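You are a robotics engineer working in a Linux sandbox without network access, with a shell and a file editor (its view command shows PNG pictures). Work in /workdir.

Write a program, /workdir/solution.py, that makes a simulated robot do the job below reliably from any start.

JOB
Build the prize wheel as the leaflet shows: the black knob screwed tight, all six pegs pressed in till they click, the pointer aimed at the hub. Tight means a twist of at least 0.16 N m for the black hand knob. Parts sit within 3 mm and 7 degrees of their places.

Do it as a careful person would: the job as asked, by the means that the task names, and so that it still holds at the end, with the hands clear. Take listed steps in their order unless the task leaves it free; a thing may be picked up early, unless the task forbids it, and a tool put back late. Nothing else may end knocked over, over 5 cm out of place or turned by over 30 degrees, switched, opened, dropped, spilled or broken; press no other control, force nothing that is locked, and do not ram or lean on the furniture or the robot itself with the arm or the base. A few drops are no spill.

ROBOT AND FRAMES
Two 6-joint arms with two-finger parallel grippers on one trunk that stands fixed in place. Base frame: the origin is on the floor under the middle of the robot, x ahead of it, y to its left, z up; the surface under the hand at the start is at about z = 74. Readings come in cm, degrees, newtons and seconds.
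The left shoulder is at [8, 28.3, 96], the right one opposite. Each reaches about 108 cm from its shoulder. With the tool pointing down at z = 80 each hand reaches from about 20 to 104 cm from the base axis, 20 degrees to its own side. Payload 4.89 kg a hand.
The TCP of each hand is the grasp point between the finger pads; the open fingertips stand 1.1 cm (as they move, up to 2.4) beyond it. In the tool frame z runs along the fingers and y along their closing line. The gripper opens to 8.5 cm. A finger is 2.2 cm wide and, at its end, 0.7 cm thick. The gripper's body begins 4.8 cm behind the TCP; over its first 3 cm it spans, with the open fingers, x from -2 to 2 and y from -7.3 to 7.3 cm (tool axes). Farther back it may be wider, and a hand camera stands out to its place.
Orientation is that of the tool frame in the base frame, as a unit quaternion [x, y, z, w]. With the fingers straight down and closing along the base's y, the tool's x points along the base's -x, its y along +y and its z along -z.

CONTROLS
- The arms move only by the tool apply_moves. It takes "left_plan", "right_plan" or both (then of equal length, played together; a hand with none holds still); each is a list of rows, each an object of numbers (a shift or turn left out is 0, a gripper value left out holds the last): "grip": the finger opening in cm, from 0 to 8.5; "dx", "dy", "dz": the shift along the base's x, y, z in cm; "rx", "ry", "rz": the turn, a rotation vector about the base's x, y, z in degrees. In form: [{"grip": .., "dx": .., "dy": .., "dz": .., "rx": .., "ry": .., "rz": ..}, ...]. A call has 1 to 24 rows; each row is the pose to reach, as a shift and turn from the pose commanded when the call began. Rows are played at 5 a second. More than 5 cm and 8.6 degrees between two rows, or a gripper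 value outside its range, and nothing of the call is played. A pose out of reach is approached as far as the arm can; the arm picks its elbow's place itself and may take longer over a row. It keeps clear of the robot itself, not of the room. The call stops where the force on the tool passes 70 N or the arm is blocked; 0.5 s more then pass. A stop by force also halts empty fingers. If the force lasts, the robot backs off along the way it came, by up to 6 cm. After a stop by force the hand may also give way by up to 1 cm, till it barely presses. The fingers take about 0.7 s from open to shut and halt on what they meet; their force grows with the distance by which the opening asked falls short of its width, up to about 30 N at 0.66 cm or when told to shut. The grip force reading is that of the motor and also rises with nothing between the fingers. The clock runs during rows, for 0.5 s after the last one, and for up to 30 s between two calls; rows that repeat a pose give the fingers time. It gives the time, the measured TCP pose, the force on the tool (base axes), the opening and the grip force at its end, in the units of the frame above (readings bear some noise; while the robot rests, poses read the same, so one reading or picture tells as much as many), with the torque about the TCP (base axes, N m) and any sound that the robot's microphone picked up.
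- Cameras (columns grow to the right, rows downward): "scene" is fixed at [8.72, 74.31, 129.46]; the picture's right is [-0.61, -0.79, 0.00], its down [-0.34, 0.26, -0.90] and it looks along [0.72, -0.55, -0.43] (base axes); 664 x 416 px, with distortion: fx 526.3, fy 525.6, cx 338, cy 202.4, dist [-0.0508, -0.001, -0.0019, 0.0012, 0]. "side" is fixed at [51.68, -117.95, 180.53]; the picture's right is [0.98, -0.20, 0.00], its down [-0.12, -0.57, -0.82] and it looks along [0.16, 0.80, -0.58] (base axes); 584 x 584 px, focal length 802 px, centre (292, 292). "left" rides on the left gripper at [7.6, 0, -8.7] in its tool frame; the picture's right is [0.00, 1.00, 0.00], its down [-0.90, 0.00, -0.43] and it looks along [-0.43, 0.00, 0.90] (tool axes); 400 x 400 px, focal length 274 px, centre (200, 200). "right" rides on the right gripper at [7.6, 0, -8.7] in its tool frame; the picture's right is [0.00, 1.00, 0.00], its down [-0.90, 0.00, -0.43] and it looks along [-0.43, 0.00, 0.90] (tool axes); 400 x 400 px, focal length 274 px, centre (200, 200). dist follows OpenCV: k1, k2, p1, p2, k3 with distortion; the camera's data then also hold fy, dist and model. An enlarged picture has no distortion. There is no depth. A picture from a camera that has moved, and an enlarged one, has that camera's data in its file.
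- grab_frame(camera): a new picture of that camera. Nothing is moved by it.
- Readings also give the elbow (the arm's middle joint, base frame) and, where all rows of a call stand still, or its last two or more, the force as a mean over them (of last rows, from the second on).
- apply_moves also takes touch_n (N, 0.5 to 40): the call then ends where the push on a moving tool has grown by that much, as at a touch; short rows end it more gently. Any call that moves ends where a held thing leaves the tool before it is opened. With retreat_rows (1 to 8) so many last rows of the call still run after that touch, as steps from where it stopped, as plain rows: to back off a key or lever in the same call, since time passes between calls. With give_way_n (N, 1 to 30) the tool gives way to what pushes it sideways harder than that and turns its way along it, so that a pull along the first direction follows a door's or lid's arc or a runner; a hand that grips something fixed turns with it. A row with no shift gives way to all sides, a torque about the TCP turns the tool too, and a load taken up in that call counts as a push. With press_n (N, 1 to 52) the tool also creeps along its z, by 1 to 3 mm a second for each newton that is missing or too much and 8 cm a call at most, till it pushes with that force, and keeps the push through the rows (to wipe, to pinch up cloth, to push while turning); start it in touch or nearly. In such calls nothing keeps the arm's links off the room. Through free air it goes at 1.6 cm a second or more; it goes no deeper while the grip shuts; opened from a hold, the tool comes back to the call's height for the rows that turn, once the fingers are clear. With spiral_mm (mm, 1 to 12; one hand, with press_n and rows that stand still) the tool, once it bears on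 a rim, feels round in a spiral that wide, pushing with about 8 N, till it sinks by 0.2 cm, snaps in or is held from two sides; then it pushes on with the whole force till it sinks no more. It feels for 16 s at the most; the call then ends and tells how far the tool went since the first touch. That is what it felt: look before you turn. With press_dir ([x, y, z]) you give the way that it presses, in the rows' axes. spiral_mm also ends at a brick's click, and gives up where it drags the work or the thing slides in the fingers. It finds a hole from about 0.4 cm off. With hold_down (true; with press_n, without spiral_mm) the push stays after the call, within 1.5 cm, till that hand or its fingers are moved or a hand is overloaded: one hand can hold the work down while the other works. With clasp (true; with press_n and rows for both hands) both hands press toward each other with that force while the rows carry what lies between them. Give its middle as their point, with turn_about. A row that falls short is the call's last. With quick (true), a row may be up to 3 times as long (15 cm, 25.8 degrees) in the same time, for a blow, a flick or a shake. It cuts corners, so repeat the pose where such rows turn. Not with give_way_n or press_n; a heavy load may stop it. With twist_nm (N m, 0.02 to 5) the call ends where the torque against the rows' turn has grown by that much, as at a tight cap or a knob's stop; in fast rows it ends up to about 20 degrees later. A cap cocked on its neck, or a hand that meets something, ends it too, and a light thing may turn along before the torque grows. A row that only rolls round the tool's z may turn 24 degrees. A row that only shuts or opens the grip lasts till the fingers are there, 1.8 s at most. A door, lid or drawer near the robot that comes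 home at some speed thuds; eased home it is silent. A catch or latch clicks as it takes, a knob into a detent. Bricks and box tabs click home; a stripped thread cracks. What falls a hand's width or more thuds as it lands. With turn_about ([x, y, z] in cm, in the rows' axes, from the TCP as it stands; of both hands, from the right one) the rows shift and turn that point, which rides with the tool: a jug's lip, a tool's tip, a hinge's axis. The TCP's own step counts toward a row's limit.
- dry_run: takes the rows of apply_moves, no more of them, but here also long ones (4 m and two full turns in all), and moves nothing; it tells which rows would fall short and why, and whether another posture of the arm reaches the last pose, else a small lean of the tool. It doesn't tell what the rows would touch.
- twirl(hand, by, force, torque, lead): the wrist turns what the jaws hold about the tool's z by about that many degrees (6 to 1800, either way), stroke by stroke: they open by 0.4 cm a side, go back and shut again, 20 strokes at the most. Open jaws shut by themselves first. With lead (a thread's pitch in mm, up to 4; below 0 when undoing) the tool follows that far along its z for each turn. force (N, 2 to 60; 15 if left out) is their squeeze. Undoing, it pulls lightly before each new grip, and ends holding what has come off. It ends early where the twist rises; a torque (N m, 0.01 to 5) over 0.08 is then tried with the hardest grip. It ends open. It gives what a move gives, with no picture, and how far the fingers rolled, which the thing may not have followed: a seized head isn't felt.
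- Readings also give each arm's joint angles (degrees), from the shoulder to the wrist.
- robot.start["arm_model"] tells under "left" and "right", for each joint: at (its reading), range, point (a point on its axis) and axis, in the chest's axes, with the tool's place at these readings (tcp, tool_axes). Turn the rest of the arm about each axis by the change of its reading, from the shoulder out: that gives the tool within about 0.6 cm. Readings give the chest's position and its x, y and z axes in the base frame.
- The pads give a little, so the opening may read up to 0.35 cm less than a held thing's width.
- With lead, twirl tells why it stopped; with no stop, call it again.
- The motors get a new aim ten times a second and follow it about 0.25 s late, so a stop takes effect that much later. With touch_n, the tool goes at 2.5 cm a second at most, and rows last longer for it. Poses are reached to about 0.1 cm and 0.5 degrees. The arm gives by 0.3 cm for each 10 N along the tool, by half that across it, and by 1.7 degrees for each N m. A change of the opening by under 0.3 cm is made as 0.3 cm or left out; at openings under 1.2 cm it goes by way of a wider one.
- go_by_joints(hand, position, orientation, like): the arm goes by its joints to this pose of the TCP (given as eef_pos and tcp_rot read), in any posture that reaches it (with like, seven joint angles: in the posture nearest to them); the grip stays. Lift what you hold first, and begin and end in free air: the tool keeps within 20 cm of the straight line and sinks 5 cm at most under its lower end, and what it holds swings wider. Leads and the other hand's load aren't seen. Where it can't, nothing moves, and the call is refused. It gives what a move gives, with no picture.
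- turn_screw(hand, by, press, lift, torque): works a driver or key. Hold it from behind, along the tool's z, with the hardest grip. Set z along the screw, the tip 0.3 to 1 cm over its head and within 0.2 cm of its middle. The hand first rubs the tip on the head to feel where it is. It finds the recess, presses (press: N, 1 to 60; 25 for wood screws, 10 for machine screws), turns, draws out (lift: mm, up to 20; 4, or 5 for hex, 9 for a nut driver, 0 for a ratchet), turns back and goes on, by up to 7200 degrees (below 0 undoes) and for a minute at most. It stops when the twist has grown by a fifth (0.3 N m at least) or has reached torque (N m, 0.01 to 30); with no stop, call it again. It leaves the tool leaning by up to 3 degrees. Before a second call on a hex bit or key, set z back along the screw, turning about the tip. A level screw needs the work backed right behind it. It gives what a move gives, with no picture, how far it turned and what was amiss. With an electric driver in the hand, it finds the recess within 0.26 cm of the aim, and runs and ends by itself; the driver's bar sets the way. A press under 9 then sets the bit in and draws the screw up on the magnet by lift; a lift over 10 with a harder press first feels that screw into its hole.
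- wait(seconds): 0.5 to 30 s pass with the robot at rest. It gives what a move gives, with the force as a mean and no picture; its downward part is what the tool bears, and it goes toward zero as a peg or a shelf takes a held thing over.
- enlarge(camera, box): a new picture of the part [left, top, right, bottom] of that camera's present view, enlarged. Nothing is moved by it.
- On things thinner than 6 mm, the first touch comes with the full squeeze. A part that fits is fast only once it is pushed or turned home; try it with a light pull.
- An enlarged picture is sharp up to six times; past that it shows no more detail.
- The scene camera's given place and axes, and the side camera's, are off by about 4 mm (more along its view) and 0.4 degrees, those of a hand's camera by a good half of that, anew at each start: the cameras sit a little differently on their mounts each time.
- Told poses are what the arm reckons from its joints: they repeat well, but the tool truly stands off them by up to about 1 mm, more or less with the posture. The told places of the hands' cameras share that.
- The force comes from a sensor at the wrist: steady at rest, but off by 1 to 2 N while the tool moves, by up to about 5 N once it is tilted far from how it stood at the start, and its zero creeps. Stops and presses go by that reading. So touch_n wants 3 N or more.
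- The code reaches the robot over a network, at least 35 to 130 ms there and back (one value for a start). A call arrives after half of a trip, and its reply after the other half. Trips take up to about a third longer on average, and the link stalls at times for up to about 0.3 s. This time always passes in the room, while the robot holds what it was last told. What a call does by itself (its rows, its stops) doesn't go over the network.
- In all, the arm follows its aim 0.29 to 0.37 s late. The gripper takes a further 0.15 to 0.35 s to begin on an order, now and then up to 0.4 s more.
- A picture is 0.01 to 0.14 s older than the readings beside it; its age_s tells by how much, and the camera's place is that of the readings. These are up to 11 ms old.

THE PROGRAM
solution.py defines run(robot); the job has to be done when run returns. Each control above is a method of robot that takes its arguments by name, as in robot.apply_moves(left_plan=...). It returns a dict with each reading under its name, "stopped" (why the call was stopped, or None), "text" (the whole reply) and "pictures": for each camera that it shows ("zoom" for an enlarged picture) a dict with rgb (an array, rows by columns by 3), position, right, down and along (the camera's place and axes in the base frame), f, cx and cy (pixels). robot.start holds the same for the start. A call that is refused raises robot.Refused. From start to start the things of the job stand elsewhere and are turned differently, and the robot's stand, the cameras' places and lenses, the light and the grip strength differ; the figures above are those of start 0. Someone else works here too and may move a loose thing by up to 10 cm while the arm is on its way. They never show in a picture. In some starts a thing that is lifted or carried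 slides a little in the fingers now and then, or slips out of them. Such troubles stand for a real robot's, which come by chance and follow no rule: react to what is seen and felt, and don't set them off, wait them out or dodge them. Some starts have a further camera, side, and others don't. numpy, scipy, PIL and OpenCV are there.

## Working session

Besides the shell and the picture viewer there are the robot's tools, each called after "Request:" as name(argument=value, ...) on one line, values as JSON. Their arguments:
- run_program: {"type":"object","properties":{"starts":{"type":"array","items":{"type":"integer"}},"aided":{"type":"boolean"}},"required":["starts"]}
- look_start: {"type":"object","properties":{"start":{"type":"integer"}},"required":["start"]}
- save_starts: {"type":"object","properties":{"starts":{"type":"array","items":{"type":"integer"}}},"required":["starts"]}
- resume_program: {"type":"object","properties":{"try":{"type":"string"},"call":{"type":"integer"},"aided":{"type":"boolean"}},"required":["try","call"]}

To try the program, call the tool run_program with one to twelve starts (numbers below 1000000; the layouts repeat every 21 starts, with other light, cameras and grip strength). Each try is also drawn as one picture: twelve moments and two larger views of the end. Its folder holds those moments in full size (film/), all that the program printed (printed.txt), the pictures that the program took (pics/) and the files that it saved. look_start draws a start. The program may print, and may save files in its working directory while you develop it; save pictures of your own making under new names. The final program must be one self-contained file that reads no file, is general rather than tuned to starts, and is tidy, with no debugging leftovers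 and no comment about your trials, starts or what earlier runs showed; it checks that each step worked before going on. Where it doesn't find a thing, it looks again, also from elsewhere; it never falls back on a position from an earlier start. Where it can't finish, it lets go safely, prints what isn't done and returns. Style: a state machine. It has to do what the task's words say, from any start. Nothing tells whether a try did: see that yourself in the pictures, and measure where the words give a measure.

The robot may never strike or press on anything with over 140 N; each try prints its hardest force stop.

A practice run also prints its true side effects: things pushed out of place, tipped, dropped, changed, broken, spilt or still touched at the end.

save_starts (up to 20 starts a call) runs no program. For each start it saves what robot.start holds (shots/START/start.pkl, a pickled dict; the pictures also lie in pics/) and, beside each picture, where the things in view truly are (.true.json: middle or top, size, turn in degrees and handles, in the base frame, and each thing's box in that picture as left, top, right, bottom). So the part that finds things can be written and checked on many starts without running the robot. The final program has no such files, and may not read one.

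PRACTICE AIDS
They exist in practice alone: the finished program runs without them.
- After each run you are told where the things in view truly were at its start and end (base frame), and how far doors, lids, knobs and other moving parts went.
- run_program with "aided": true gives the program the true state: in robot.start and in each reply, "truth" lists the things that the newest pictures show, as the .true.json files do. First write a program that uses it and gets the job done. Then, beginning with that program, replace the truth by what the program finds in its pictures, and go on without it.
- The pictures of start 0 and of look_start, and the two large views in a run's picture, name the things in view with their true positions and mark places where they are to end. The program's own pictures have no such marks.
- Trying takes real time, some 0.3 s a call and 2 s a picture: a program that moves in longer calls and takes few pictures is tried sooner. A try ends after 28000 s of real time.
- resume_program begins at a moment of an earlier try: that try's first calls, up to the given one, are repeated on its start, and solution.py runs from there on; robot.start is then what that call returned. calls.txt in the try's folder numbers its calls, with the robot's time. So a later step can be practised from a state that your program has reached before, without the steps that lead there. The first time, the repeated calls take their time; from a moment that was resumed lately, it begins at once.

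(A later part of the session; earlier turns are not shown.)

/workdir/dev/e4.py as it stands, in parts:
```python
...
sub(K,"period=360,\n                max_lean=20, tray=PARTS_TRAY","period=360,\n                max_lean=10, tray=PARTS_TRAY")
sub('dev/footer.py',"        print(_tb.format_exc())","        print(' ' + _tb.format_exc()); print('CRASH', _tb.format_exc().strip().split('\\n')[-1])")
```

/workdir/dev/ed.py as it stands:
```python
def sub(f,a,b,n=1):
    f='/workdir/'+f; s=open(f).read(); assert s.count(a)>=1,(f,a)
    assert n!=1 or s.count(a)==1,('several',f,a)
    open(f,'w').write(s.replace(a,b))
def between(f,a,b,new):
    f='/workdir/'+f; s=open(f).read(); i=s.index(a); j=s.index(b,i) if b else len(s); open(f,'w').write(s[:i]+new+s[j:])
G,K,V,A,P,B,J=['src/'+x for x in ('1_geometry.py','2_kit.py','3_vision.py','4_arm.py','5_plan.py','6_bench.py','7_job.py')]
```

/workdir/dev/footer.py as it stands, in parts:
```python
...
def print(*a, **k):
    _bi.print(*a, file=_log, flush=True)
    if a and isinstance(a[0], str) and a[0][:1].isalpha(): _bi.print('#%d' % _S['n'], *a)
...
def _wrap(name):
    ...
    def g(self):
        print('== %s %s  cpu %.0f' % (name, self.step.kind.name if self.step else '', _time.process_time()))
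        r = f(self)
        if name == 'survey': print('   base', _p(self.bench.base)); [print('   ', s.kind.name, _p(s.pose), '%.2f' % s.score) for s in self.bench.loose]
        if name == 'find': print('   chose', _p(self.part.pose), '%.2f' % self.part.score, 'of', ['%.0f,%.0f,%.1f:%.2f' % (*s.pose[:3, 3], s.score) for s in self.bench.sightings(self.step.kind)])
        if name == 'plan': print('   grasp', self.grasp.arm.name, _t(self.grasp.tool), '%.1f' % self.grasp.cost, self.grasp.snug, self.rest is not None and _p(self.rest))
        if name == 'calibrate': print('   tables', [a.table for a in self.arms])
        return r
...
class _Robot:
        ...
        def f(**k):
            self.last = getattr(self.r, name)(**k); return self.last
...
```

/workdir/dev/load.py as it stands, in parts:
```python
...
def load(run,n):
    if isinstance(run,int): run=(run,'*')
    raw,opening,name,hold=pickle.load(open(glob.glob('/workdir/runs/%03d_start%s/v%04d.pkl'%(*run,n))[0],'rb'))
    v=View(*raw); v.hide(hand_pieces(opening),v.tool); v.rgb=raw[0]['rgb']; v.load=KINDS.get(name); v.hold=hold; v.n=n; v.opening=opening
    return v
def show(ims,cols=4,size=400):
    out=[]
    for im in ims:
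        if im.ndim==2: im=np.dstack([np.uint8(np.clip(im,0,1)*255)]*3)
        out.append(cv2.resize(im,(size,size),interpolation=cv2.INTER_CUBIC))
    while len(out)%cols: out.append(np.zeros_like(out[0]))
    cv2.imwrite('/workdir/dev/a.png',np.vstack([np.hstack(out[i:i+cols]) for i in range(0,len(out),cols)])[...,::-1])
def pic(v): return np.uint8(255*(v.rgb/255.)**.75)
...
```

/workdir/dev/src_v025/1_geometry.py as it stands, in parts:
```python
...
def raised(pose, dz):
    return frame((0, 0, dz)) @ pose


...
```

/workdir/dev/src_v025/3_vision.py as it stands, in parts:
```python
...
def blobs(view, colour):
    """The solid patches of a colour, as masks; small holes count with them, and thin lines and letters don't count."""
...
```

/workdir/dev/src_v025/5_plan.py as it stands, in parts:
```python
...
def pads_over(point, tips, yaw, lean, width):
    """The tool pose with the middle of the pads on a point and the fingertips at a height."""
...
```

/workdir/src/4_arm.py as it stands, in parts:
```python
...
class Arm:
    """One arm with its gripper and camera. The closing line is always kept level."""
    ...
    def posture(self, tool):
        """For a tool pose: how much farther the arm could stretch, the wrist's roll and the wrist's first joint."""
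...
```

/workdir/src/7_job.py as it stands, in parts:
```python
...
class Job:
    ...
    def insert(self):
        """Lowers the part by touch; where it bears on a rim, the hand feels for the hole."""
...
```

Request:
run_program(starts=[24,27], aided=true)

```text
start 24: the program ran to its end; ended at 1104 s after 526 calls; force stops 0; side effects: none; picture: runs/030_start24/film.png
truly, at the start (base frame, cm): walnut wheel base middle [87.0, 4.1, 77.6], turned -92.0 degrees; white bearing disc middle [67.1, 12.7, 74.4], turned 119.0 degrees; rainbow wheel middle [77.4, 30.9, 75.4], turned 11.0 degrees; thick brass washer middle [88.5, -25.9, 76.3], turned -89.0 degrees; square pointer post middle [88.5, -16.3, 77.3], turned -90.0 degrees; red pointer middle [88.1, -21.5, 76.6], turned 0.0 degrees; white wheel peg middle [71.2, -18.4, 76.2], turned -90.0 degrees; white wheel peg middle [75.8, -18.4, 76.2], turned -90.0 degrees; white wheel peg middle [71.2, -23.0, 76.2], turned -90.0 degrees; white wheel peg middle [75.8, -23.0, 76.2], turned -90.0 degrees; white wheel peg middle [71.2, -27.6, 76.2], turned -90.0 degrees; white wheel peg middle [75.8, -27.6, 76.2], turned -90.0 degrees; black hand knob middle [68.9, 2.1, 75.3], turned 132.0 degrees
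truly, at the end (base frame, cm): walnut wheel base middle [86.8, 4.2, 77.6], turned -97.0 degrees; white bearing disc middle [87.0, 6.0, 76.4], turned 110.0 degrees; rainbow wheel middle [87.0, 6.0, 78.2], turned -98.0 degrees; thick brass washer middle [87.1, 6.0, 79.8], turned -143.0 degrees; square pointer post middle [85.7, -5.1, 77.2], turned -7.0 degrees; red pointer middle [85.7, -4.7, 79.1], turned -97.0 degrees; white wheel peg middle [93.9, 8.8, 78.4], turned -75.0 degrees; white wheel peg middle [81.3, 10.6, 78.4], turned -180.0 degrees; white wheel peg middle [92.8, 1.4, 78.4], turned -76.0 degrees; white wheel peg middle [88.1, 13.4, 78.4], turned -47.0 degrees; white wheel peg middle [86.0, -1.3, 78.4], turned -62.0 degrees; white wheel peg middle [80.2, 3.3, 78.4], turned -130.0 degrees; black hand knob middle [87.0, 6.1, 81.5], turned 152.0 degrees; gold ball finial middle [68.5, 52.0, 75.1], turned -90.0 degrees; gold ball finial middle [68.5, 57.5, 75.1], turned -90.0 degrees; candy chalkboard middle [68.5, 66.3, 78.4], turned -90.0 degrees
#218 press: the peg has fallen out of its hole
#232 pick: the peg is not where it was
#526 the prize wheel is built

start 27: the program ran to its end; ended at 1581 s after 752 calls; force stops 0; side effects: none; picture: runs/030_start27/film.png
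truly, at the start (base frame, cm): walnut wheel base middle [80.9, 7.5, 77.6], turned -70.0 degrees; white bearing disc middle [63.1, 7.8, 74.4], turned -5.0 degrees; rainbow wheel middle [75.9, 35.2, 75.4], turned -99.0 degrees; thick brass washer middle [83.7, -26.6, 76.3], turned 88.0 degrees; square pointer post middle [83.5, -16.3, 77.3], turned -90.0 degrees; red pointer middle [83.1, -21.5, 76.6], turned 0.0 degrees; white wheel peg middle [66.2, -18.4, 76.2], turned -90.0 degrees; white wheel peg middle [70.8, -18.4, 76.2], turned -90.0 degrees; white wheel peg middle [66.2, -23.0, 76.2], turned -90.0 degrees; white wheel peg middle [70.8, -23.0, 76.2], turned -90.0 degrees; white wheel peg middle [66.2, -27.6, 76.2], turned -90.0 degrees; white wheel peg middle [70.8, -27.6, 76.2], turned -90.0 degrees; black hand knob middle [64.6, -11.5, 75.3], turned 131.0 degrees
truly, at the end (base frame, cm): walnut wheel base middle [80.7, 7.3, 77.6], turned -71.0 degrees; white bearing disc middle [80.1, 9.1, 76.4], turned -2.0 degrees; rainbow wheel middle [80.0, 9.1, 78.2], turned -77.0 degrees; thick brass washer middle [80.0, 9.1, 79.8], turned 147.0 degrees; square pointer post middle [83.5, -16.3, 77.3], turned -90.0 degrees; red pointer middle [83.1, -21.5, 76.6], turned 0.0 degrees; white wheel peg middle [78.3, 16.3, 78.4], turned -160.0 degrees; white wheel peg middle [87.1, 7.0, 78.4], turned -66.0 degrees; white wheel peg middle [74.6, 4.1, 78.4], turned -143.0 degrees; white wheel peg middle [85.4, 14.2, 78.4], turned 23.0 degrees; white wheel peg middle [80.3, 5.9, 78.4], turned 2.0 degrees; white wheel peg middle [81.7, 1.9, 78.4], turned -70.0 degrees; black hand knob middle [80.0, 9.1, 81.5], turned 174.0 degrees; leaflet middle [111.2, 8.0, 87.3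], turned -87.0 degrees
#227 press: the peg has fallen out of its hole
#271 press: the peg has fallen out of its hole
#377 press: the peg has fallen out of its hole
#400 aim: the seat of the peg is not where it was
#405 aim: the seat of the peg is not where it was
#426 aim: the seat of the peg is not where it was
#438 press: the peg has fallen out of its hole
#573 press: the peg has fallen out of its hole
#720 pick: the fingers did not get hold of the peg
#735 pick: the peg is not where it was
#752 CRASH AttributeError: 'NoneType' object has no attribute 'arm'
```

```bash
cd /workdir; python3 dev/brief.py '030*'; for s in 24 27; do awk '/== press/,/== (check|recover)/' runs/030_start$s/log.txt | grep "press_n\|touch_n\|==" | cut -c1-130; done
```

```text
## 030_start24

disc: l#50 l-0 g0.01
whee: l#70 l-0 g0.03 w-0
wash: r#94 l9 g-0.06 w+0
knob: l#117 l-0 tw 0.17 0.18 0.22 0.26 w+4
peg: l#207 l10 g0.49 !!press: the peg has fallen out of its hole <recover>
peg: (v232 white 0.55) !!pick: the peg is not where it was <recover>
peg: l#249 l15 <set_down>
peg:
peg:
peg:
peg:
peg:
peg:
peg:
peg: l#301 l9 <set_down>
peg: l#315 l9 <set_down>
peg: l#329 l10 g0.46 snap w+0
peg: l#354 l5 g0.44 snap w+0
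peg: r#381 l0 g0.44 snap w-1
peg: l#409 l9 g0.44 snap w-1
peg: r#436 l0 g0.46 snap w-0
peg:
peg: r#468 l-60 g0.55 snap w-1
post: r#493 l-0 g-0.05 w-2
poin: r#512 l-0 g-0.05 w-2 !!the prize wheel is built
## 030_start27

disc: l#58 l0 g-0.00
whee: l#78 l-0 g0.01 w-0
wash: r#101 l-0 g-0.04 w+0
knob: l#124 l-0 tw 0.17 0.23 0.25 0.2 0.27 w-0
peg: l#215 l0 g0.49 !!press: the peg has fallen out of its hole <recover>
peg: l#244 l-0 <set_down>
peg: l#259 l-0 g0.45 !!press: the peg has fallen out of its hole <recover>
peg:
peg: l#295 l0 <set_down>
peg: l#310 l-0 g0.51 snap w+1
peg: r#337 l0 g0.44 snap w+2
peg: l#365 l2 g0.48 !!press: the peg has fallen out of its hole <recover>
peg:
peg: l#395 l3 (v400 dark 0.47) !!aim: the seat of the peg is not where it was <recover> (v405 dark 0.50) !!aim: the seat of the peg is not where it was <recover> <set_down>
peg: l#421 l3 (v426 dark 0.47) !!aim: the seat of the peg is not where it was <recover> (v431 dark 0.53) g0.51 !!press: the peg has fallen out of its hole <recover>
peg: l#456 l-30 <set_down>
peg: l#478 l-0 <set_down>
peg:
peg:
peg:
peg:
peg:
peg:
peg: l#530 l30 g0.54 snap w+2
peg: l#559 l-60 g0.91 g0.89 SPIRAL#568 g-0.02 !!press: the peg has fallen out of its hole <recover>
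peg:
peg: l#598 l30 g0.61 g0.61 SPIRAL#607 g0.07 snap w-8
peg: l#627 l29 g0.69 g0.47 snap w-6
peg:
peg:
peg:
peg:
peg:
peg:
peg:
peg:
peg: l#718 l-0 !!pick: the fingers did not get hold of the peg <recover>
peg: (v735 white 0.57) !!pick: the peg is not where it was <recover>
peg:
peg: !!AttributeError: 'NoneType' object has no attribute 'arm' !!CRASH AttributeError: 'NoneType' object has no attribute 'arm'
== press peg  cpu 17
   #218 t532 l {'touch_n': 5} [92.33 1.82 7.60 y-16.8 l14.8] F[-0.9 -0.2 -0.8] T[-0.01, -0.16, 0.02] o0.00  
== recover peg  cpu 17
== press peg  cpu 68
   #341 t752 l {'touch_n': 5} [92.36 1.76 8.89 y-16.8 l14.9] F[-0.9 -0.4  1.3] T[0.01, -0.11, 0.02] o0.00 STOP stopped in row 7 (l
   #342 t756 l {'press_n': 15} [92.42 1.84 8.07 y-17.1 l15.4] F[-1.1  1.3 15.1] T[0.1, -0.08, 0.01] o0.00  ['heard: snap']
== check peg  cpu 68
== press peg  cpu 70
   #366 t799 l {'touch_n': 5} [93.31 9.18 8.72 y-12.4 l10.2] F[-0.4 -0.4  0.7] T[0.01, -0.04, 0.01] o0.00 STOP stopped in row 8 (l
   #367 t803 l {'press_n': 15} [93.38 9.12 8.06 y-12.5 l10.7] F[-2.1 -0.6 15.1] T[-0.05, -0.07, -0.01] o0.00  ['heard: snap']
== check peg  cpu 70
== press peg  cpu 73
   #393 t851 r {'touch_n': 5} [85.99 -1.36 8.82 y18.3 l0.2] F[0.3 0.2 0.7] T[-0.07, 0.02, 0.0] o0.00 STOP stopped in row 8 (right 
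   #394 t855 r {'press_n': 15} [86.08 -1.37 8.17 y18.4 l0.5] F[ 0.8 -0.4 14.3] T[-0.11, 0.0, -0.02] o0.00  ['heard: snap']
== check peg  cpu 73
== press peg  cpu 75
   #421 t909 l {'touch_n': 5} [87.94 13.45 8.74 y-10.2 l-0.1] F[ 0.3 -0.4  0.2] T[-0.02, 0.04, 0.0] o0.00 STOP stopped in row 8 (l
   #422 t913 l {'press_n': 15} [88.03 13.45 8.11 y-10.4 l0.2] F[-0.4  0.1 16. ] T[0.04, -0.01, -0.02] o0.00  ['heard: snap']
== check peg  cpu 75
== press peg  cpu 77
   #448 t962 r {'touch_n': 5} [80.34 3.14 8.83 y22.3 l-0.0] F[0.3 0.5 0.2] T[-0.07, 0.02, 0.02] o0.00 STOP stopped in row 8 (right
   #449 t966 r {'press_n': 15} [80.36 3.15 8.19 y22.4 l0.4] F[-1.6  0.3 14.8] T[-0.08, -0.03, 0.02] o0.00  ['heard: snap']
== check peg  cpu 77
== press peg  cpu 81
   #480 t1021 r {'touch_n': 5} [81.03 10.42 8.82 y26.5 l4.6] F[0.1 0.7 1.1] T[-0.1, 0.0, 0.0] o0.00 STOP stopped in row 7 (right h
   #481 t1025 r {'press_n': 15} [81.01 10.44 8.21 y26.6 l5.4] F[-2.4  0.7 14.7] T[-0.01, -0.03, 0.0] o0.00  ['heard: snap']
== check peg  cpu 81
== press peg  cpu 20
   #227 t547 l {'touch_n': 5} [87.42 8.03 7.72 y-13.9 l-0.1] F[ 0.3 -0.4  0.6] T[0.06, 0.02, 0.0] o0.00  
== recover peg  cpu 20
== press peg  cpu 33
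   #271 t635 l {'touch_n': 5} [87.38 8.09 7.67 y-13.8 l0.0] F[ 0.3 -0.2  0.2] T[0.03, 0.06, 0.01] o0.00  
== recover peg  cpu 33
== press peg  cpu 49
   #322 t730 l {'touch_n': 5} [87.44 8.15 8.98 y-13.9 l0.1] F[0.8 0.2 1.6] T[-0.02, 0.1, 0.02] o0.00 STOP stopped in row 7 (left h
   #323 t734 l {'press_n': 15} [87.51 8.12 8.21 y-14.0 l0.3] F[ 0.6  0.2 15.1] T[0.04, 0.09, 0.01] o0.00  ['heard: snap']
== check peg  cpu 49
== press peg  cpu 51
   #349 t781 r {'touch_n': 5} [82.80 2.35 8.77 y21.1 l-0.3] F[0.7 0.2 0.1] T[0.05, 0.09, 0.01] o0.00 STOP stopped in row 8 (right 
   #350 t785 r {'press_n': 15} [82.90 2.36 8.11 y21.4 l0.1] F[ 0.4 -1.1 14. ] T[-0.01, 0.15, 0.02] o0.00  ['heard: snap']
== check peg  cpu 51
== press peg  cpu 54
   #377 t840 l {'touch_n': 5} [84.74 15.08 7.67 y-9.8 l0.1] F[-0.2 -0.2  0.1] T[0.04, -0.03, 0.04] o0.00  
== recover peg  cpu 54
== press peg  cpu 60
   #438 t948 l {'touch_n': 5} [84.70 15.06 7.73 y-9.4 l-0.1] F[ 0.1 -0.3  0.1] T[0.05, 0.02, 0.02] o0.00  
== recover peg  cpu 60
== press peg  cpu 83
   #544 t1154 l {'touch_n': 5} [84.66 15.07 8.83 y-9.5 l-0.0] F[ 0.8 -0.6  1.6] T[0.08, 0.1, 0.0] o0.00 STOP stopped in row 7 (lef
   #545 t1158 l {'press_n': 15} [84.77 15.04 8.20 y-9.9 l0.6] F[ 0.9 -0.8 14.4] T[0.09, 0.03, 0.0] o0.00  ['heard: snap']
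== check peg  cpu 83
== press peg  cpu 85
   #573 t1222 l {'touch_n': 5} [75.64 3.40 7.69 y-19.3 l-0.2] F[ 0.  -0.8  0.3] T[0.13, 0.0, 0.01] o0.00  
== recover peg  cpu 85
== press peg  cpu 91
   #612 t1322 l {'touch_n': 5} [74.44 4.31 8.78 y-19.3 l0.2] F[ 0.  -0.4  1.4] T[0.03, 0.02, -0.01] o0.00 STOP stopped in row 7 (l
   #613 t1326 l {'press_n': 15} [74.54 4.32 8.16 y-19.5 l0.4] F[-0.4  0.3 15.5] T[-0.04, 0.01, -0.01] o0.00  ['heard: snap']
== check peg  cpu 91
== press peg  cpu 93
   #640 t1379 l {'touch_n': 5} [78.28 16.33 8.82 y-9.4 l0.2] F[-0.2 -0.2  1.1] T[0.02, -0.02, 0.0] o0.00 STOP stopped in row 7 (le
   #641 t1383 l {'press_n': 15} [78.32 16.35 8.20 y-9.4 l0.3] F[-0.5 -0.2 15.4] T[0.1, -0.02, -0.02] o0.00  ['heard: snap']
== check peg  cpu 93
```

```bash
cd /workdir; python3 - <<'EOF'
import sys; sys.path.insert(0,'dev')
from ed import *
sub('dev/footer.py',"if name == 'plan': print","if name == 'plan' and self.grasp: print")
EOF
grep -n "^==\|measure\|chose\|grasp\|^[a-z]\|HOLD" runs/030_start24/log.txt | awk '/press: the peg has fallen/,/== click/' | grep -v "== find\|== choose\|== pick\|== plan" | cut -c1-230; echo; grep -n "^==\|measure\|chose\|grasp\|^[a-z]\|HOLD" runs/030_start27/log.txt | tail -42 | grep -v "== find\|== choose\|== pick\|== plan" | cut -c1-230
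```

```text
309:press: the peg has fallen out of its hole
310:== recover peg  cpu 17
324:      measure v225 peg 2 guesses -> [89.72 2.84 4.45 y-15.6 t90.0] q0.74
325:   chose [89.72 2.84 4.45 y-15.6 t90.0] 1.00 of ['85,57,2.2:0.56', '85,53,1.6:0.56', '76,-27,1.5:0.97', '71,-23,1.6:0.95', '71,-27,1.6:0.95', '71,-18,1.6:0.94', '76,-23,1.6:0.93', '68,0,0.7:0.70', '87,5,4.5:0.64', '84,11,4.7:0
328:   grasp left [90.32 2.67 6.43 y-15.6 l15.0] 7.7 False [69.29 -4.34 0.66 y-45.6 t90.0]
333:pick: the peg is not where it was
334:== recover peg  cpu 27
348:      measure v239 peg 3 guesses -> [91.69 2.30 4.45 y164.6 t90.0] q0.84
349:   chose [91.69 2.30 4.45 y164.6 t90.0] 1.00 of ['85,57,2.2:0.56', '85,53,1.6:0.56', '76,-27,1.5:0.97', '71,-23,1.6:0.95', '71,-27,1.6:0.95', '71,-18,1.6:0.94', '76,-23,1.6:0.93', '68,0,0.7:0.70', '75,-29,0.9:0.89', '74,-32,0.
352:   grasp left [90.65 2.59 6.43 y-15.4 l15.0] 6.1 False [65.14 -6.16 0.66 y104.6 t90.0]
362:== set_down peg  cpu 37
372:      measure v259 peg 1 guesses -> [84.80 11.74 3.27 y0.0 t0.0] q0.33
373:   chose [85.09 11.78 4.70 y0.0 t0.0] 0.60 of ['85,57,2.2:0.56', '85,53,1.6:0.56', '76,-27,1.5:0.97', '71,-23,1.6:0.95', '71,-27,1.6:0.95', '71,-18,1.6:0.94', '76,-23,1.6:0.93', '75,-29,0.9:0.89', '74,-32,0.7:0.66', '86,5,4.7:
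377:      measure v264 peg 2 guesses -> [86.20 7.67 4.70 y-0.0 t0.0] q0.10
378:   chose [86.02 4.89 4.70 y0.0 t0.0] 0.56 of ['85,57,2.2:0.56', '85,53,1.6:0.56', '76,-27,1.5:0.97', '71,-23,1.6:0.95', '71,-27,1.6:0.95', '71,-18,1.6:0.94', '76,-23,1.6:0.93', '75,-29,0.9:0.89', '74,-32,0.7:0.66', '65,-6,0.6:
382:      measure v269 peg 1 guesses -> [86.65 7.63 4.70 y-0.0 t0.0] q0.05
383:   chose [86.49 7.53 4.70 y0.0 t0.0] 0.66 of ['85,57,2.2:0.56', '85,53,1.6:0.56', '76,-27,1.5:0.97', '71,-23,1.6:0.95', '71,-27,1.6:0.95', '71,-18,1.6:0.94', '76,-23,1.6:0.93', '75,-29,0.9:0.89', '74,-32,0.7:0.66', '65,-6,0.6:
387:      measure v274 peg 1 guesses -> [82.77 2.13 2.05 y-0.0 t0.0] q0.29
388:   chose [83.48 1.42 4.70 y0.0 t0.0] 0.57 of ['85,57,2.2:0.56', '85,53,1.6:0.56', '76,-27,1.5:0.97', '71,-23,1.6:0.95', '71,-27,1.6:0.95', '71,-18,1.6:0.94', '76,-23,1.6:0.93', '75,-29,0.9:0.89', '74,-32,0.7:0.66', '65,-6,0.6:
392:      measure v279 peg 1 guesses -> [85.59 8.03 0.65 y83.4 t90.0] q0.08
393:   chose [87.19 9.87 4.46 y-100.0 t90.0] 0.64 of ['85,57,2.2:0.56', '85,53,1.6:0.56', '76,-27,1.5:0.97', '71,-23,1.6:0.95', '71,-27,1.6:0.95', '71,-18,1.6:0.94', '76,-23,1.6:0.93', '75,-29,0.9:0.89', '74,-32,0.7:0.66', '65,-6,
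397:      measure v284 peg 1 guesses -> [92.37 4.80 5.32 y0.0 t0.0] q0.30
398:   chose [92.25 4.88 4.70 y0.0 t0.0] 0.55 of ['85,57,2.2:0.56', '85,53,1.6:0.56', '76,-27,1.5:0.97', '71,-23,1.6:0.95', '71,-27,1.6:0.95', '71,-18,1.6:0.94', '76,-23,1.6:0.93', '75,-29,0.9:0.89', '74,-32,0.7:0.66', '65,-6,0.6:
402:      measure v289 peg 2 guesses -> [86.51 5.36 7.58 y0.0 t0.0] q0.14
403:   chose [86.03 6.25 4.70 y0.0 t0.0] 0.73 of ['85,57,2.2:0.56', '85,53,1.6:0.56', '76,-27,1.5:0.97', '71,-23,1.6:0.95', '71,-27,1.6:0.95', '71,-18,1.6:0.94', '76,-23,1.6:0.93', '75,-29,0.9:0.89', '74,-32,0.7:0.66', '65,-6,0.6:
407:      measure v294 peg 2 guesses -> [71.21 -23.00 1.55 y0.0 t0.0] q0.96
408:   chose [71.21 -23.00 1.55 y0.0 t0.0] 1.00 of ['85,57,2.2:0.56', '85,53,1.6:0.56', '76,-27,1.5:0.97', '71,-27,1.6:0.95', '71,-18,1.6:0.94', '76,-23,1.6:0.93', '75,-29,0.9:0.89', '74,-32,0.7:0.66', '65,-6,0.6:1.00', '59,-1,2.2
410:   grasp left [70.95 -22.85 4.45 y-30.0 l10.0] 1.0 True False
420:== aim peg  cpu 62
421:      HOLD v303 peg true offset [-0.02  0.01 -0.04] yaw -90.0 tilt 1 
422:== set_down peg  cpu 62
430:      measure v309 peg 3 guesses -> [71.22 -23.03 1.55 y-0.0 t0.0] q0.98
431:   chose [71.22 -23.03 1.55 y-0.0 t0.0] 1.00 of ['85,57,2.2:0.56', '85,53,1.6:0.56', '76,-27,1.5:0.97', '71,-27,1.6:0.95', '71,-18,1.6:0.94', '76,-23,1.6:0.93', '75,-29,0.9:0.89', '74,-32,0.7:0.66', '65,-6,0.6:1.00', '59,-1,2.
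433:   grasp left [70.96 -22.88 4.45 y-30.0 l10.0] 1.0 True False
442:== aim peg  cpu 65
443:      HOLD v317 peg true offset [ 0.02 -0.01 -0.12] yaw -90.0 tilt 0 
444:== set_down peg  cpu 65
452:      measure v323 peg 3 guesses -> [71.24 -23.05 1.55 y-0.0 t0.0] q0.91
453:   chose [71.24 -23.05 1.55 y-0.0 t0.0] 1.00 of ['85,57,2.2:0.56', '85,53,1.6:0.56', '76,-27,1.5:0.97', '71,-27,1.6:0.95', '71,-18,1.6:0.94', '76,-23,1.6:0.93', '75,-29,0.9:0.89', '74,-32,0.7:0.66', '65,-6,0.6:1.00', '59,-1,2.
455:   grasp left [70.98 -22.90 4.45 y-30.0 l10.0] 1.0 True False
464:== aim peg  cpu 68
469:      HOLD v334 peg true offset [ 0.01 -0.   -0.02] yaw -82.0 tilt 1 
470:== insert peg  cpu 68
477:== press peg  cpu 68
483:== check peg  cpu 68
495:      measure v348 peg 3 guesses -> [71.20 -18.39 1.55 y-0.0 t0.0] q0.94
496:   chose [71.20 -18.39 1.55 y-0.0 t0.0] 1.00 of ['85,57,2.2:0.56', '85,53,1.6:0.56', '76,-27,1.5:0.97', '71,-27,1.6:0.95', '76,-23,1.6:0.93', '75,-29,0.9:0.89', '74,-32,0.7:0.66', '65,-6,0.6:1.00', '59,-1,2.2:0.54', '71,-18,1.
498:   grasp left [71.05 -18.30 4.42 y-30.0 l6.0] 0.6 True False
507:== aim peg  cpu 70
512:      HOLD v359 peg true offset [-0.07 -0.01 -0.08] yaw -82.0 tilt 0 
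513:== insert peg  cpu 70
520:== press peg  cpu 70
526:== check peg  cpu 70
540:      measure v375 peg 3 guesses -> [71.23 -27.65 1.55 y-0.0 t0.0] q1.00
541:   chose [71.23 -27.65 1.55 y-0.0 t0.0] 1.00 of ['85,57,2.2:0.56', '85,53,1.6:0.56', '76,-27,1.5:0.97', '76,-23,1.6:0.93', '75,-29,0.9:0.89', '74,-32,0.7:0.66', '65,-6,0.6:1.00', '59,-1,2.2:0.54', '71,-28,1.5:1.00']
543:   grasp right [71.23 -27.65 4.34 y-0.0 l0.0] 0.0 True False
552:== aim peg  cpu 73
557:      HOLD v386 peg true offset [ 0.03  0.12 -0.05] yaw -68.0 tilt 0 
558:== insert peg  cpu 73
565:== press peg  cpu 73
571:== check peg  cpu 73
586:      measure v403 peg 3 guesses -> [75.80 -22.97 1.55 y0.0 t0.0] q1.00
587:   chose [75.80 -22.97 1.55 y0.0 t0.0] 1.00 of ['85,57,2.2:0.56', '85,53,1.6:0.56', '76,-27,1.5:0.97', '75,-29,0.9:0.89', '74,-32,0.7:0.66', '65,-6,0.6:1.00', '59,-1,2.2:0.54', '76,-23,1.6:1.00']
589:   grasp left [75.59 -22.76 4.45 y-45.0 l10.0] 1.7 True False
598:== aim peg  cpu 75
603:      HOLD v414 peg true offset [-0.01 -0.06 -0.08] yaw -52.0 tilt 0 
604:== insert peg  cpu 75
611:== press peg  cpu 75
617:== check peg  cpu 75
631:      measure v430 peg 3 guesses -> [75.81 -27.66 1.55 y0.0 t0.0] q1.00
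632:   chose [75.81 -27.66 1.55 y0.0 t0.0] 1.00 of ['85,57,2.2:0.56', '85,53,1.6:0.56', '75,-29,0.9:0.89', '74,-32,0.7:0.66', '65,-6,0.6:1.00', '59,-1,2.2:0.54', '76,-28,1.5:1.00']
634:   grasp right [75.81 -27.66 4.34 y60.0 l0.0] 2.2 True False
643:== aim peg  cpu 77
648:      HOLD v441 peg true offset [ 0.06  0.07 -0.02] yaw -127.0 tilt 0 
649:== insert peg  cpu 77
656:== press peg  cpu 77
662:== check peg  cpu 77
674:      measure v455 peg 1 guesses -> [75.49 -28.93 -0.00 y-0.0 t0.0] q0.06
675:   chose [75.18 -29.17 0.90 y0.0 t0.0] 0.89 of ['85,57,2.2:0.56', '85,53,1.6:0.56', '65,-6,0.6:1.00', '59,-1,2.2:0.54']
679:      measure v460 peg 3 guesses -> [65.44 -6.20 0.65 y104.6 t90.0] q0.92
680:   chose [65.44 -6.20 0.65 y104.6 t90.0] 1.00 of ['85,57,2.2:0.56', '85,53,1.6:0.56', '65,-6,0.7:1.00']
682:   grasp right [64.70 -3.40 2.05 y104.6 l-60.0] 6.5 True False
692:== aim peg  cpu 81
697:      HOLD v473 peg true offset [0.14 0.04 0.05] yaw -174.0 tilt 2 
698:== insert peg  cpu 81
705:== press peg  cpu 81
711:== check peg  cpu 81
723:      measure v487 post 3 guesses -> [88.54 -16.36 2.05 y-0.2 t0.0] q1.00
724:   chose [88.54 -16.36 2.05 y-0.2 t0.0] 1.00 of ['89,-16,2.0:1.00']
726:   grasp right [88.54 -16.36 5.62 y-0.2 l0.0] 0.0 True False
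735:== aim post  cpu 83
740:      HOLD v498 post true offset [-0.01  0.1  -0.1 ] yaw -7.0 tilt 0 
741:== insert post  cpu 83
747:== check post  cpu 83
759:      measure v506 pointer 2 guesses -> [88.54 -21.57 2.05 y-0.3 t0.0] q0.99
760:   chose [88.54 -21.57 2.05 y-0.3 t0.0] 1.00 of ['89,-22,2.1:1.00']
762:   grasp right [88.99 -21.58 4.51 y-0.3 l-0.0] 0.0 True False
771:== aim pointer  cpu 83
776:      HOLD v517 pointer true offset [ 0.17 -0.07 -0.03] yaw -97.0 tilt 0 
777:== insert pointer  cpu 83
783:== check pointer  cpu 83
793:== leave pointer  cpu 84
796:the prize wheel is built

978:   chose [102.29 -11.96 0.66 y-60.0 t90.0] 0.59 of ['80,53,2.2:0.48']
984:      measure v671 peg 1 guesses -> [80.13 53.73 2.21 y0.2 t90.0] q0.32
985:   chose [80.23 53.46 2.21 y0.0 t90.0] 0.48 of ['82,71,2.2:0.52', '82,68,2.2:0.51']
989:      measure v676 peg 1 guesses -> [82.25 71.28 2.21 y-179.8 t90.0] q0.30
990:   chose [82.39 71.48 2.21 y-180.0 t90.0] 0.52 of ['82,68,2.2:0.51', '74,62,0.7:0.51']
994:      measure v681 peg 1 guesses -> [82.26 67.67 2.21 y-179.1 t90.0] q0.30
995:   chose [82.20 68.00 2.21 y-170.0 t90.0] 0.51 of ['74,62,0.7:0.51']
999:      measure v686 peg 1 guesses -> [73.64 61.43 2.21 y127.4 t90.0] q0.13
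1000:   chose [74.08 61.95 0.66 y120.0 t90.0] 0.51 of ['81,61,2.2:0.64']
1004:      measure v691 peg 1 guesses -> [81.49 60.49 2.21 y179.3 t90.0] q0.19
1005:   chose [80.62 60.56 2.20 y170.0 t90.0] 0.64 of []
1016:      measure v706 peg 2 guesses -> [79.72 6.88 4.46 y-42.7 t90.0] q0.66
1017:   chose [79.72 6.88 4.46 y-42.7 t90.0] 1.00 of ['78,17,4.5:0.51', '80,7,4.5:1.00']
1022:   grasp left [80.28 6.36 6.24 y-87.7 l0.0] 9.3 False [58.89 -10.54 0.66 y17.3 t90.0]
1032:pick: the fingers did not get hold of the peg
1033:== recover peg  cpu 109
1050:      measure v730 peg 3 guesses -> [80.21 6.50 4.45 y-88.5 t90.0] q0.70
1051:   chose [80.21 6.50 4.45 y-88.5 t90.0] 1.00 of ['78,17,4.5:0.51', '79,22,0.7:0.63', '80,7,4.5:1.00']
1053:   grasp right [80.27 4.16 6.39 y91.5 l30.0] 5.8 True False
1058:pick: the peg is not where it was
1059:== recover peg  cpu 112
1076:      measure v745 peg 1 guesses -> [78.49 22.63 4.45 y-135.4 t90.0] q0.00
1077:   chose [79.16 21.79 0.66 y-130.0 t90.0] 0.63 of ['78,17,4.5:0.51', '81,5,4.5:0.61']
1081:      measure v750 peg 3 guesses -> [80.08 5.37 2.89 y-0.9 t15.6] q0.65
1082:   chose [80.08 5.37 2.89 y-0.9 t15.6] 1.00 of ['78,17,4.5:0.51', '80,5,2.9:1.00']
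1091:    if name == 'plan': print('   grasp', self.grasp.arm.name, _t(self.grasp.tool), '%.1f' % self.grasp.cost, self.grasp.snug, self.rest is not None and _p(self.rest))
```

```bash
cd /workdir; cat > /tmp/x.py <<'EOF'
exec(open('/workdir/dev/load.py').read())
import glob
ims=[cv2.imread(glob.glob('/workdir/runs/030_start27/f%04d_*'%n)[0])[...,::-1] for n in (400,405,426,431)]
ims+=[pic(load((30,27),n)) for n in (706,730,735,750)]
show(ims,4,330)
class R: start={'pictures':{'left':{'rgb':np.zeros((9,9,3),np.uint8)}},'left_tcp_rot':[0,1,0,0],'left_eef_pos':[0,0,0]}
a=Arm(R,'left')
for lean in (10,15):
    t=pads_over(np.array([92.36,1.76,3.8+1.15]),4.2,-17,lean,1.3); print(lean,a.posture(raised(t,1.9))[:2])
EOF
python3 /tmp/x.py
```

```text
10 (1.2552785499253076, -0.10521889023978614)
15 (3.3726673854522744, -0.10577569515497656)
```

View /workdir/dev/a.png

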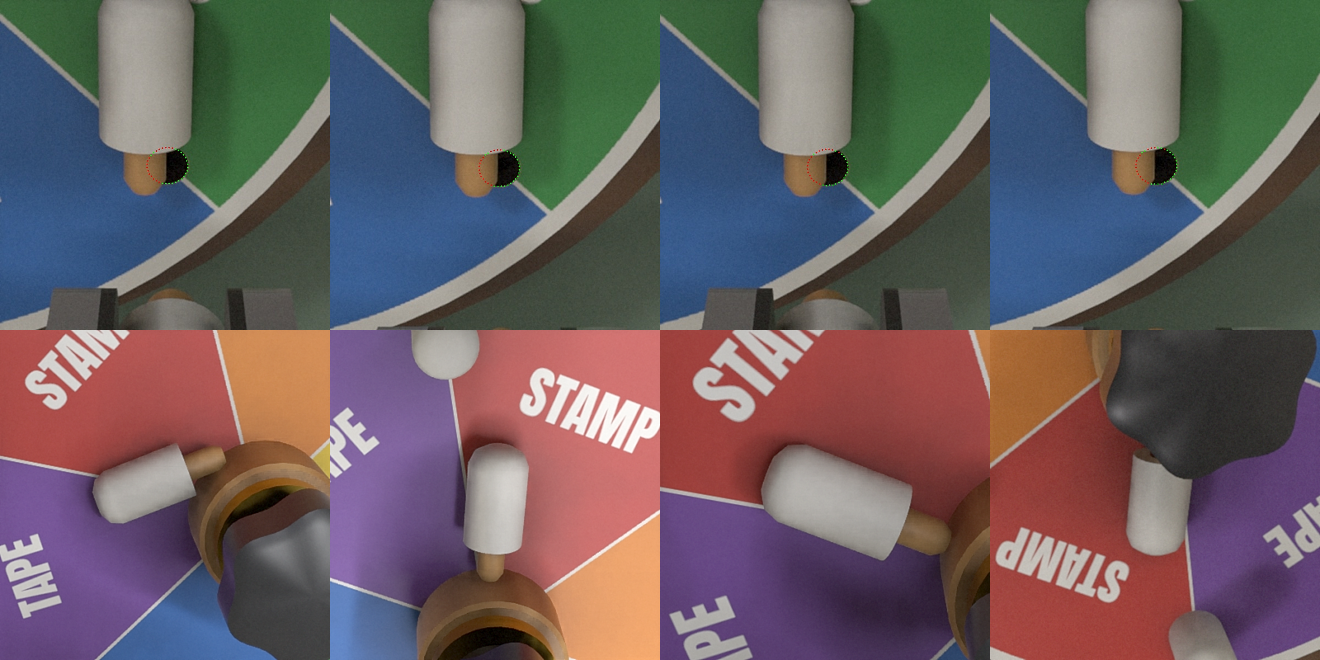

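```bash
cd /workdir; awk '/#377 /,/#396 /' runs/030_start27/log.txt | cut -c1-330; ls runs/030_start27/v03[78]*.pkl; cat > /tmp/x.py <<'EOF'
exec(open('/workdir/dev/load.py').read())
import glob
ns=[int(f[-8:-4]) for f in sorted(glob.glob('/workdir/runs/030_start27/v03[78]*.pkl'))]
ns=[n for n in ns if n>377][:4]
ims=[pic(load((30,27),n)) for n in ns]+[sum(blobs(load((30,27),n),white),np.zeros(load((30,27),n).light.shape)) for n in ns]
show(ims,4,330)
EOF
python3 /tmp/x.py
```

```text
   #377 t840 l {'touch_n': 5} [84.74 15.08 7.67 y-9.8 l0.1] F[-0.2 -0.2  0.1] T[0.04, -0.03, 0.04] o0.00  
press: the peg has fallen out of its hole
== recover peg  cpu 54
   #378 t844 l {'touch_n': 7} [84.70 15.10 12.75 y-9.8 l0.1] F[ 0.6 -0.3 -0.1] T[0.05, 0.08, 0.01] o0.00  
   #379 t845 l  [84.70 15.07 22.98 y-9.6 l-0.2] F[-0.2 -0.4 -0.8] T[0.08, -0.05, 0.02] o8.46  
   #381 t847 l  [80.90 7.00 21.98 y-15.5 l-0.3] F[ 0.4 -0.1  0.2] T[0.01, 0.05, 0.02] o8.46  
      fit v382 painted q1.00 [-0.01 -0.03  0.    0.   -0.    0.  ]
        -> [80.09 9.27 2.80 y-69.2 t0.0]
      fit v382 off_cloth q1.00 [-0.03 -0.    0.   -0.   -0.    0.44]
        -> [80.08 9.26 0.00 y-70.1 t0.0]
      fit v382 off_cloth q1.00 [-0.03 -0.    0.   -0.   -0.   -2.12]
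        -> [80.08 9.26 0.00 y-70.1 t0.0]
== choose peg  cpu 55
== find peg  cpu 55
   #383 t852 l  [78.65 11.29 18.20 y57.8 l-0.3] F[ 0.3 -0.1  0.1] T[0.05, 0.03, 0.02] o8.46  
   #385 t854 l  [72.79 15.05 18.18 y57.8 l-0.3] F[ 0.1  0.2 -0.2] T[-0.01, 0.0, 0.01] o8.46  
      measure v384 peg 1 guesses -> [75.76 13.06 4.70 y0.0 t0.0] q0.24
   chose [75.74 13.17 4.70 y0.0 t0.0] 0.64 of ['71,31,1.6:0.56', '71,-23,1.6:0.95', '102,-12,0.9:0.62', '102,-12,0.7:0.59', '80,53,2.2:0.48', '75,6,4.5:0.48', '61,5,0.7:1.00', '78,4,4.5:0.51', '61,-6,0.7:1.00']
== find peg  cpu 57
   #388 t860 l  [68.31 -23.89 14.90 y33.2 l8.6] F[-0.1  0.1  0.4] T[0.01, -0.01, 0.0] o8.46  
   #390 t861 l  [66.92 -20.70 14.87 y33.2 l8.6] F[0.7 0.  0.3] T[0.01, 0.1, 0.0] o8.46  
      measure v389 peg 1 guesses -> [70.77 -23.00 1.55 y-0.0 t0.0] q0.71
   chose [70.77 -23.00 1.55 y-0.0 t0.0] 1.00 of ['71,31,1.6:0.56', '102,-12,0.9:0.62', '102,-12,0.7:0.59', '80,53,2.2:0.48', '75,6,4.5:0.48', '61,5,0.7:1.00', '78,4,4.5:0.51', '61,-6,0.7:1.00', '71,-23,1.6:1.00']
== plan peg  cpu 58
   grasp left [70.70 -22.93 4.38 y-45.0 l3.0] 0.8 True False
== pick peg  cpu 58
   #392 t866 l  [70.68 -22.92 8.10 y-45.1 l3.1] F[-0.4  0.2  0.2] T[0.0, -0.05, 0.02] o2.50  
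      fit v393 white q0.97 [ 0.03  0.   -0.   -0.   -0.   -0.  ]
        -> [70.80 -22.99 1.55 y-0.0 t0.0]
   #394 t867 l  [70.67 -22.91 6.65 y-45.1 l3.1] F[ 0.9  0.5 -0.2] T[-0.07, 0.12, 0.01] o2.50  
   #395 t869 l {'touch_n': 8} [70.67 -22.90 4.37 y-45.1 l3.1] F[0.8 0.5 0.1] T[-0.07, 0.1, 0.02] o2.50  
   #396 t870 l  [70.67 -22.90 4.38 y-45.1 l3.1] F[0.8 0.4 0.6] T[-0.05, 0.09, 0.02] o1.25  
runs/030_start27/v0370.pkl
runs/030_start27/v0380.pkl
runs/030_start27/v0382.pkl
runs/030_start27/v0384.pkl
runs/030_start27/v0386.pkl
runs/030_start27/v0387.pkl
runs/030_start27/v0389.pkl
```

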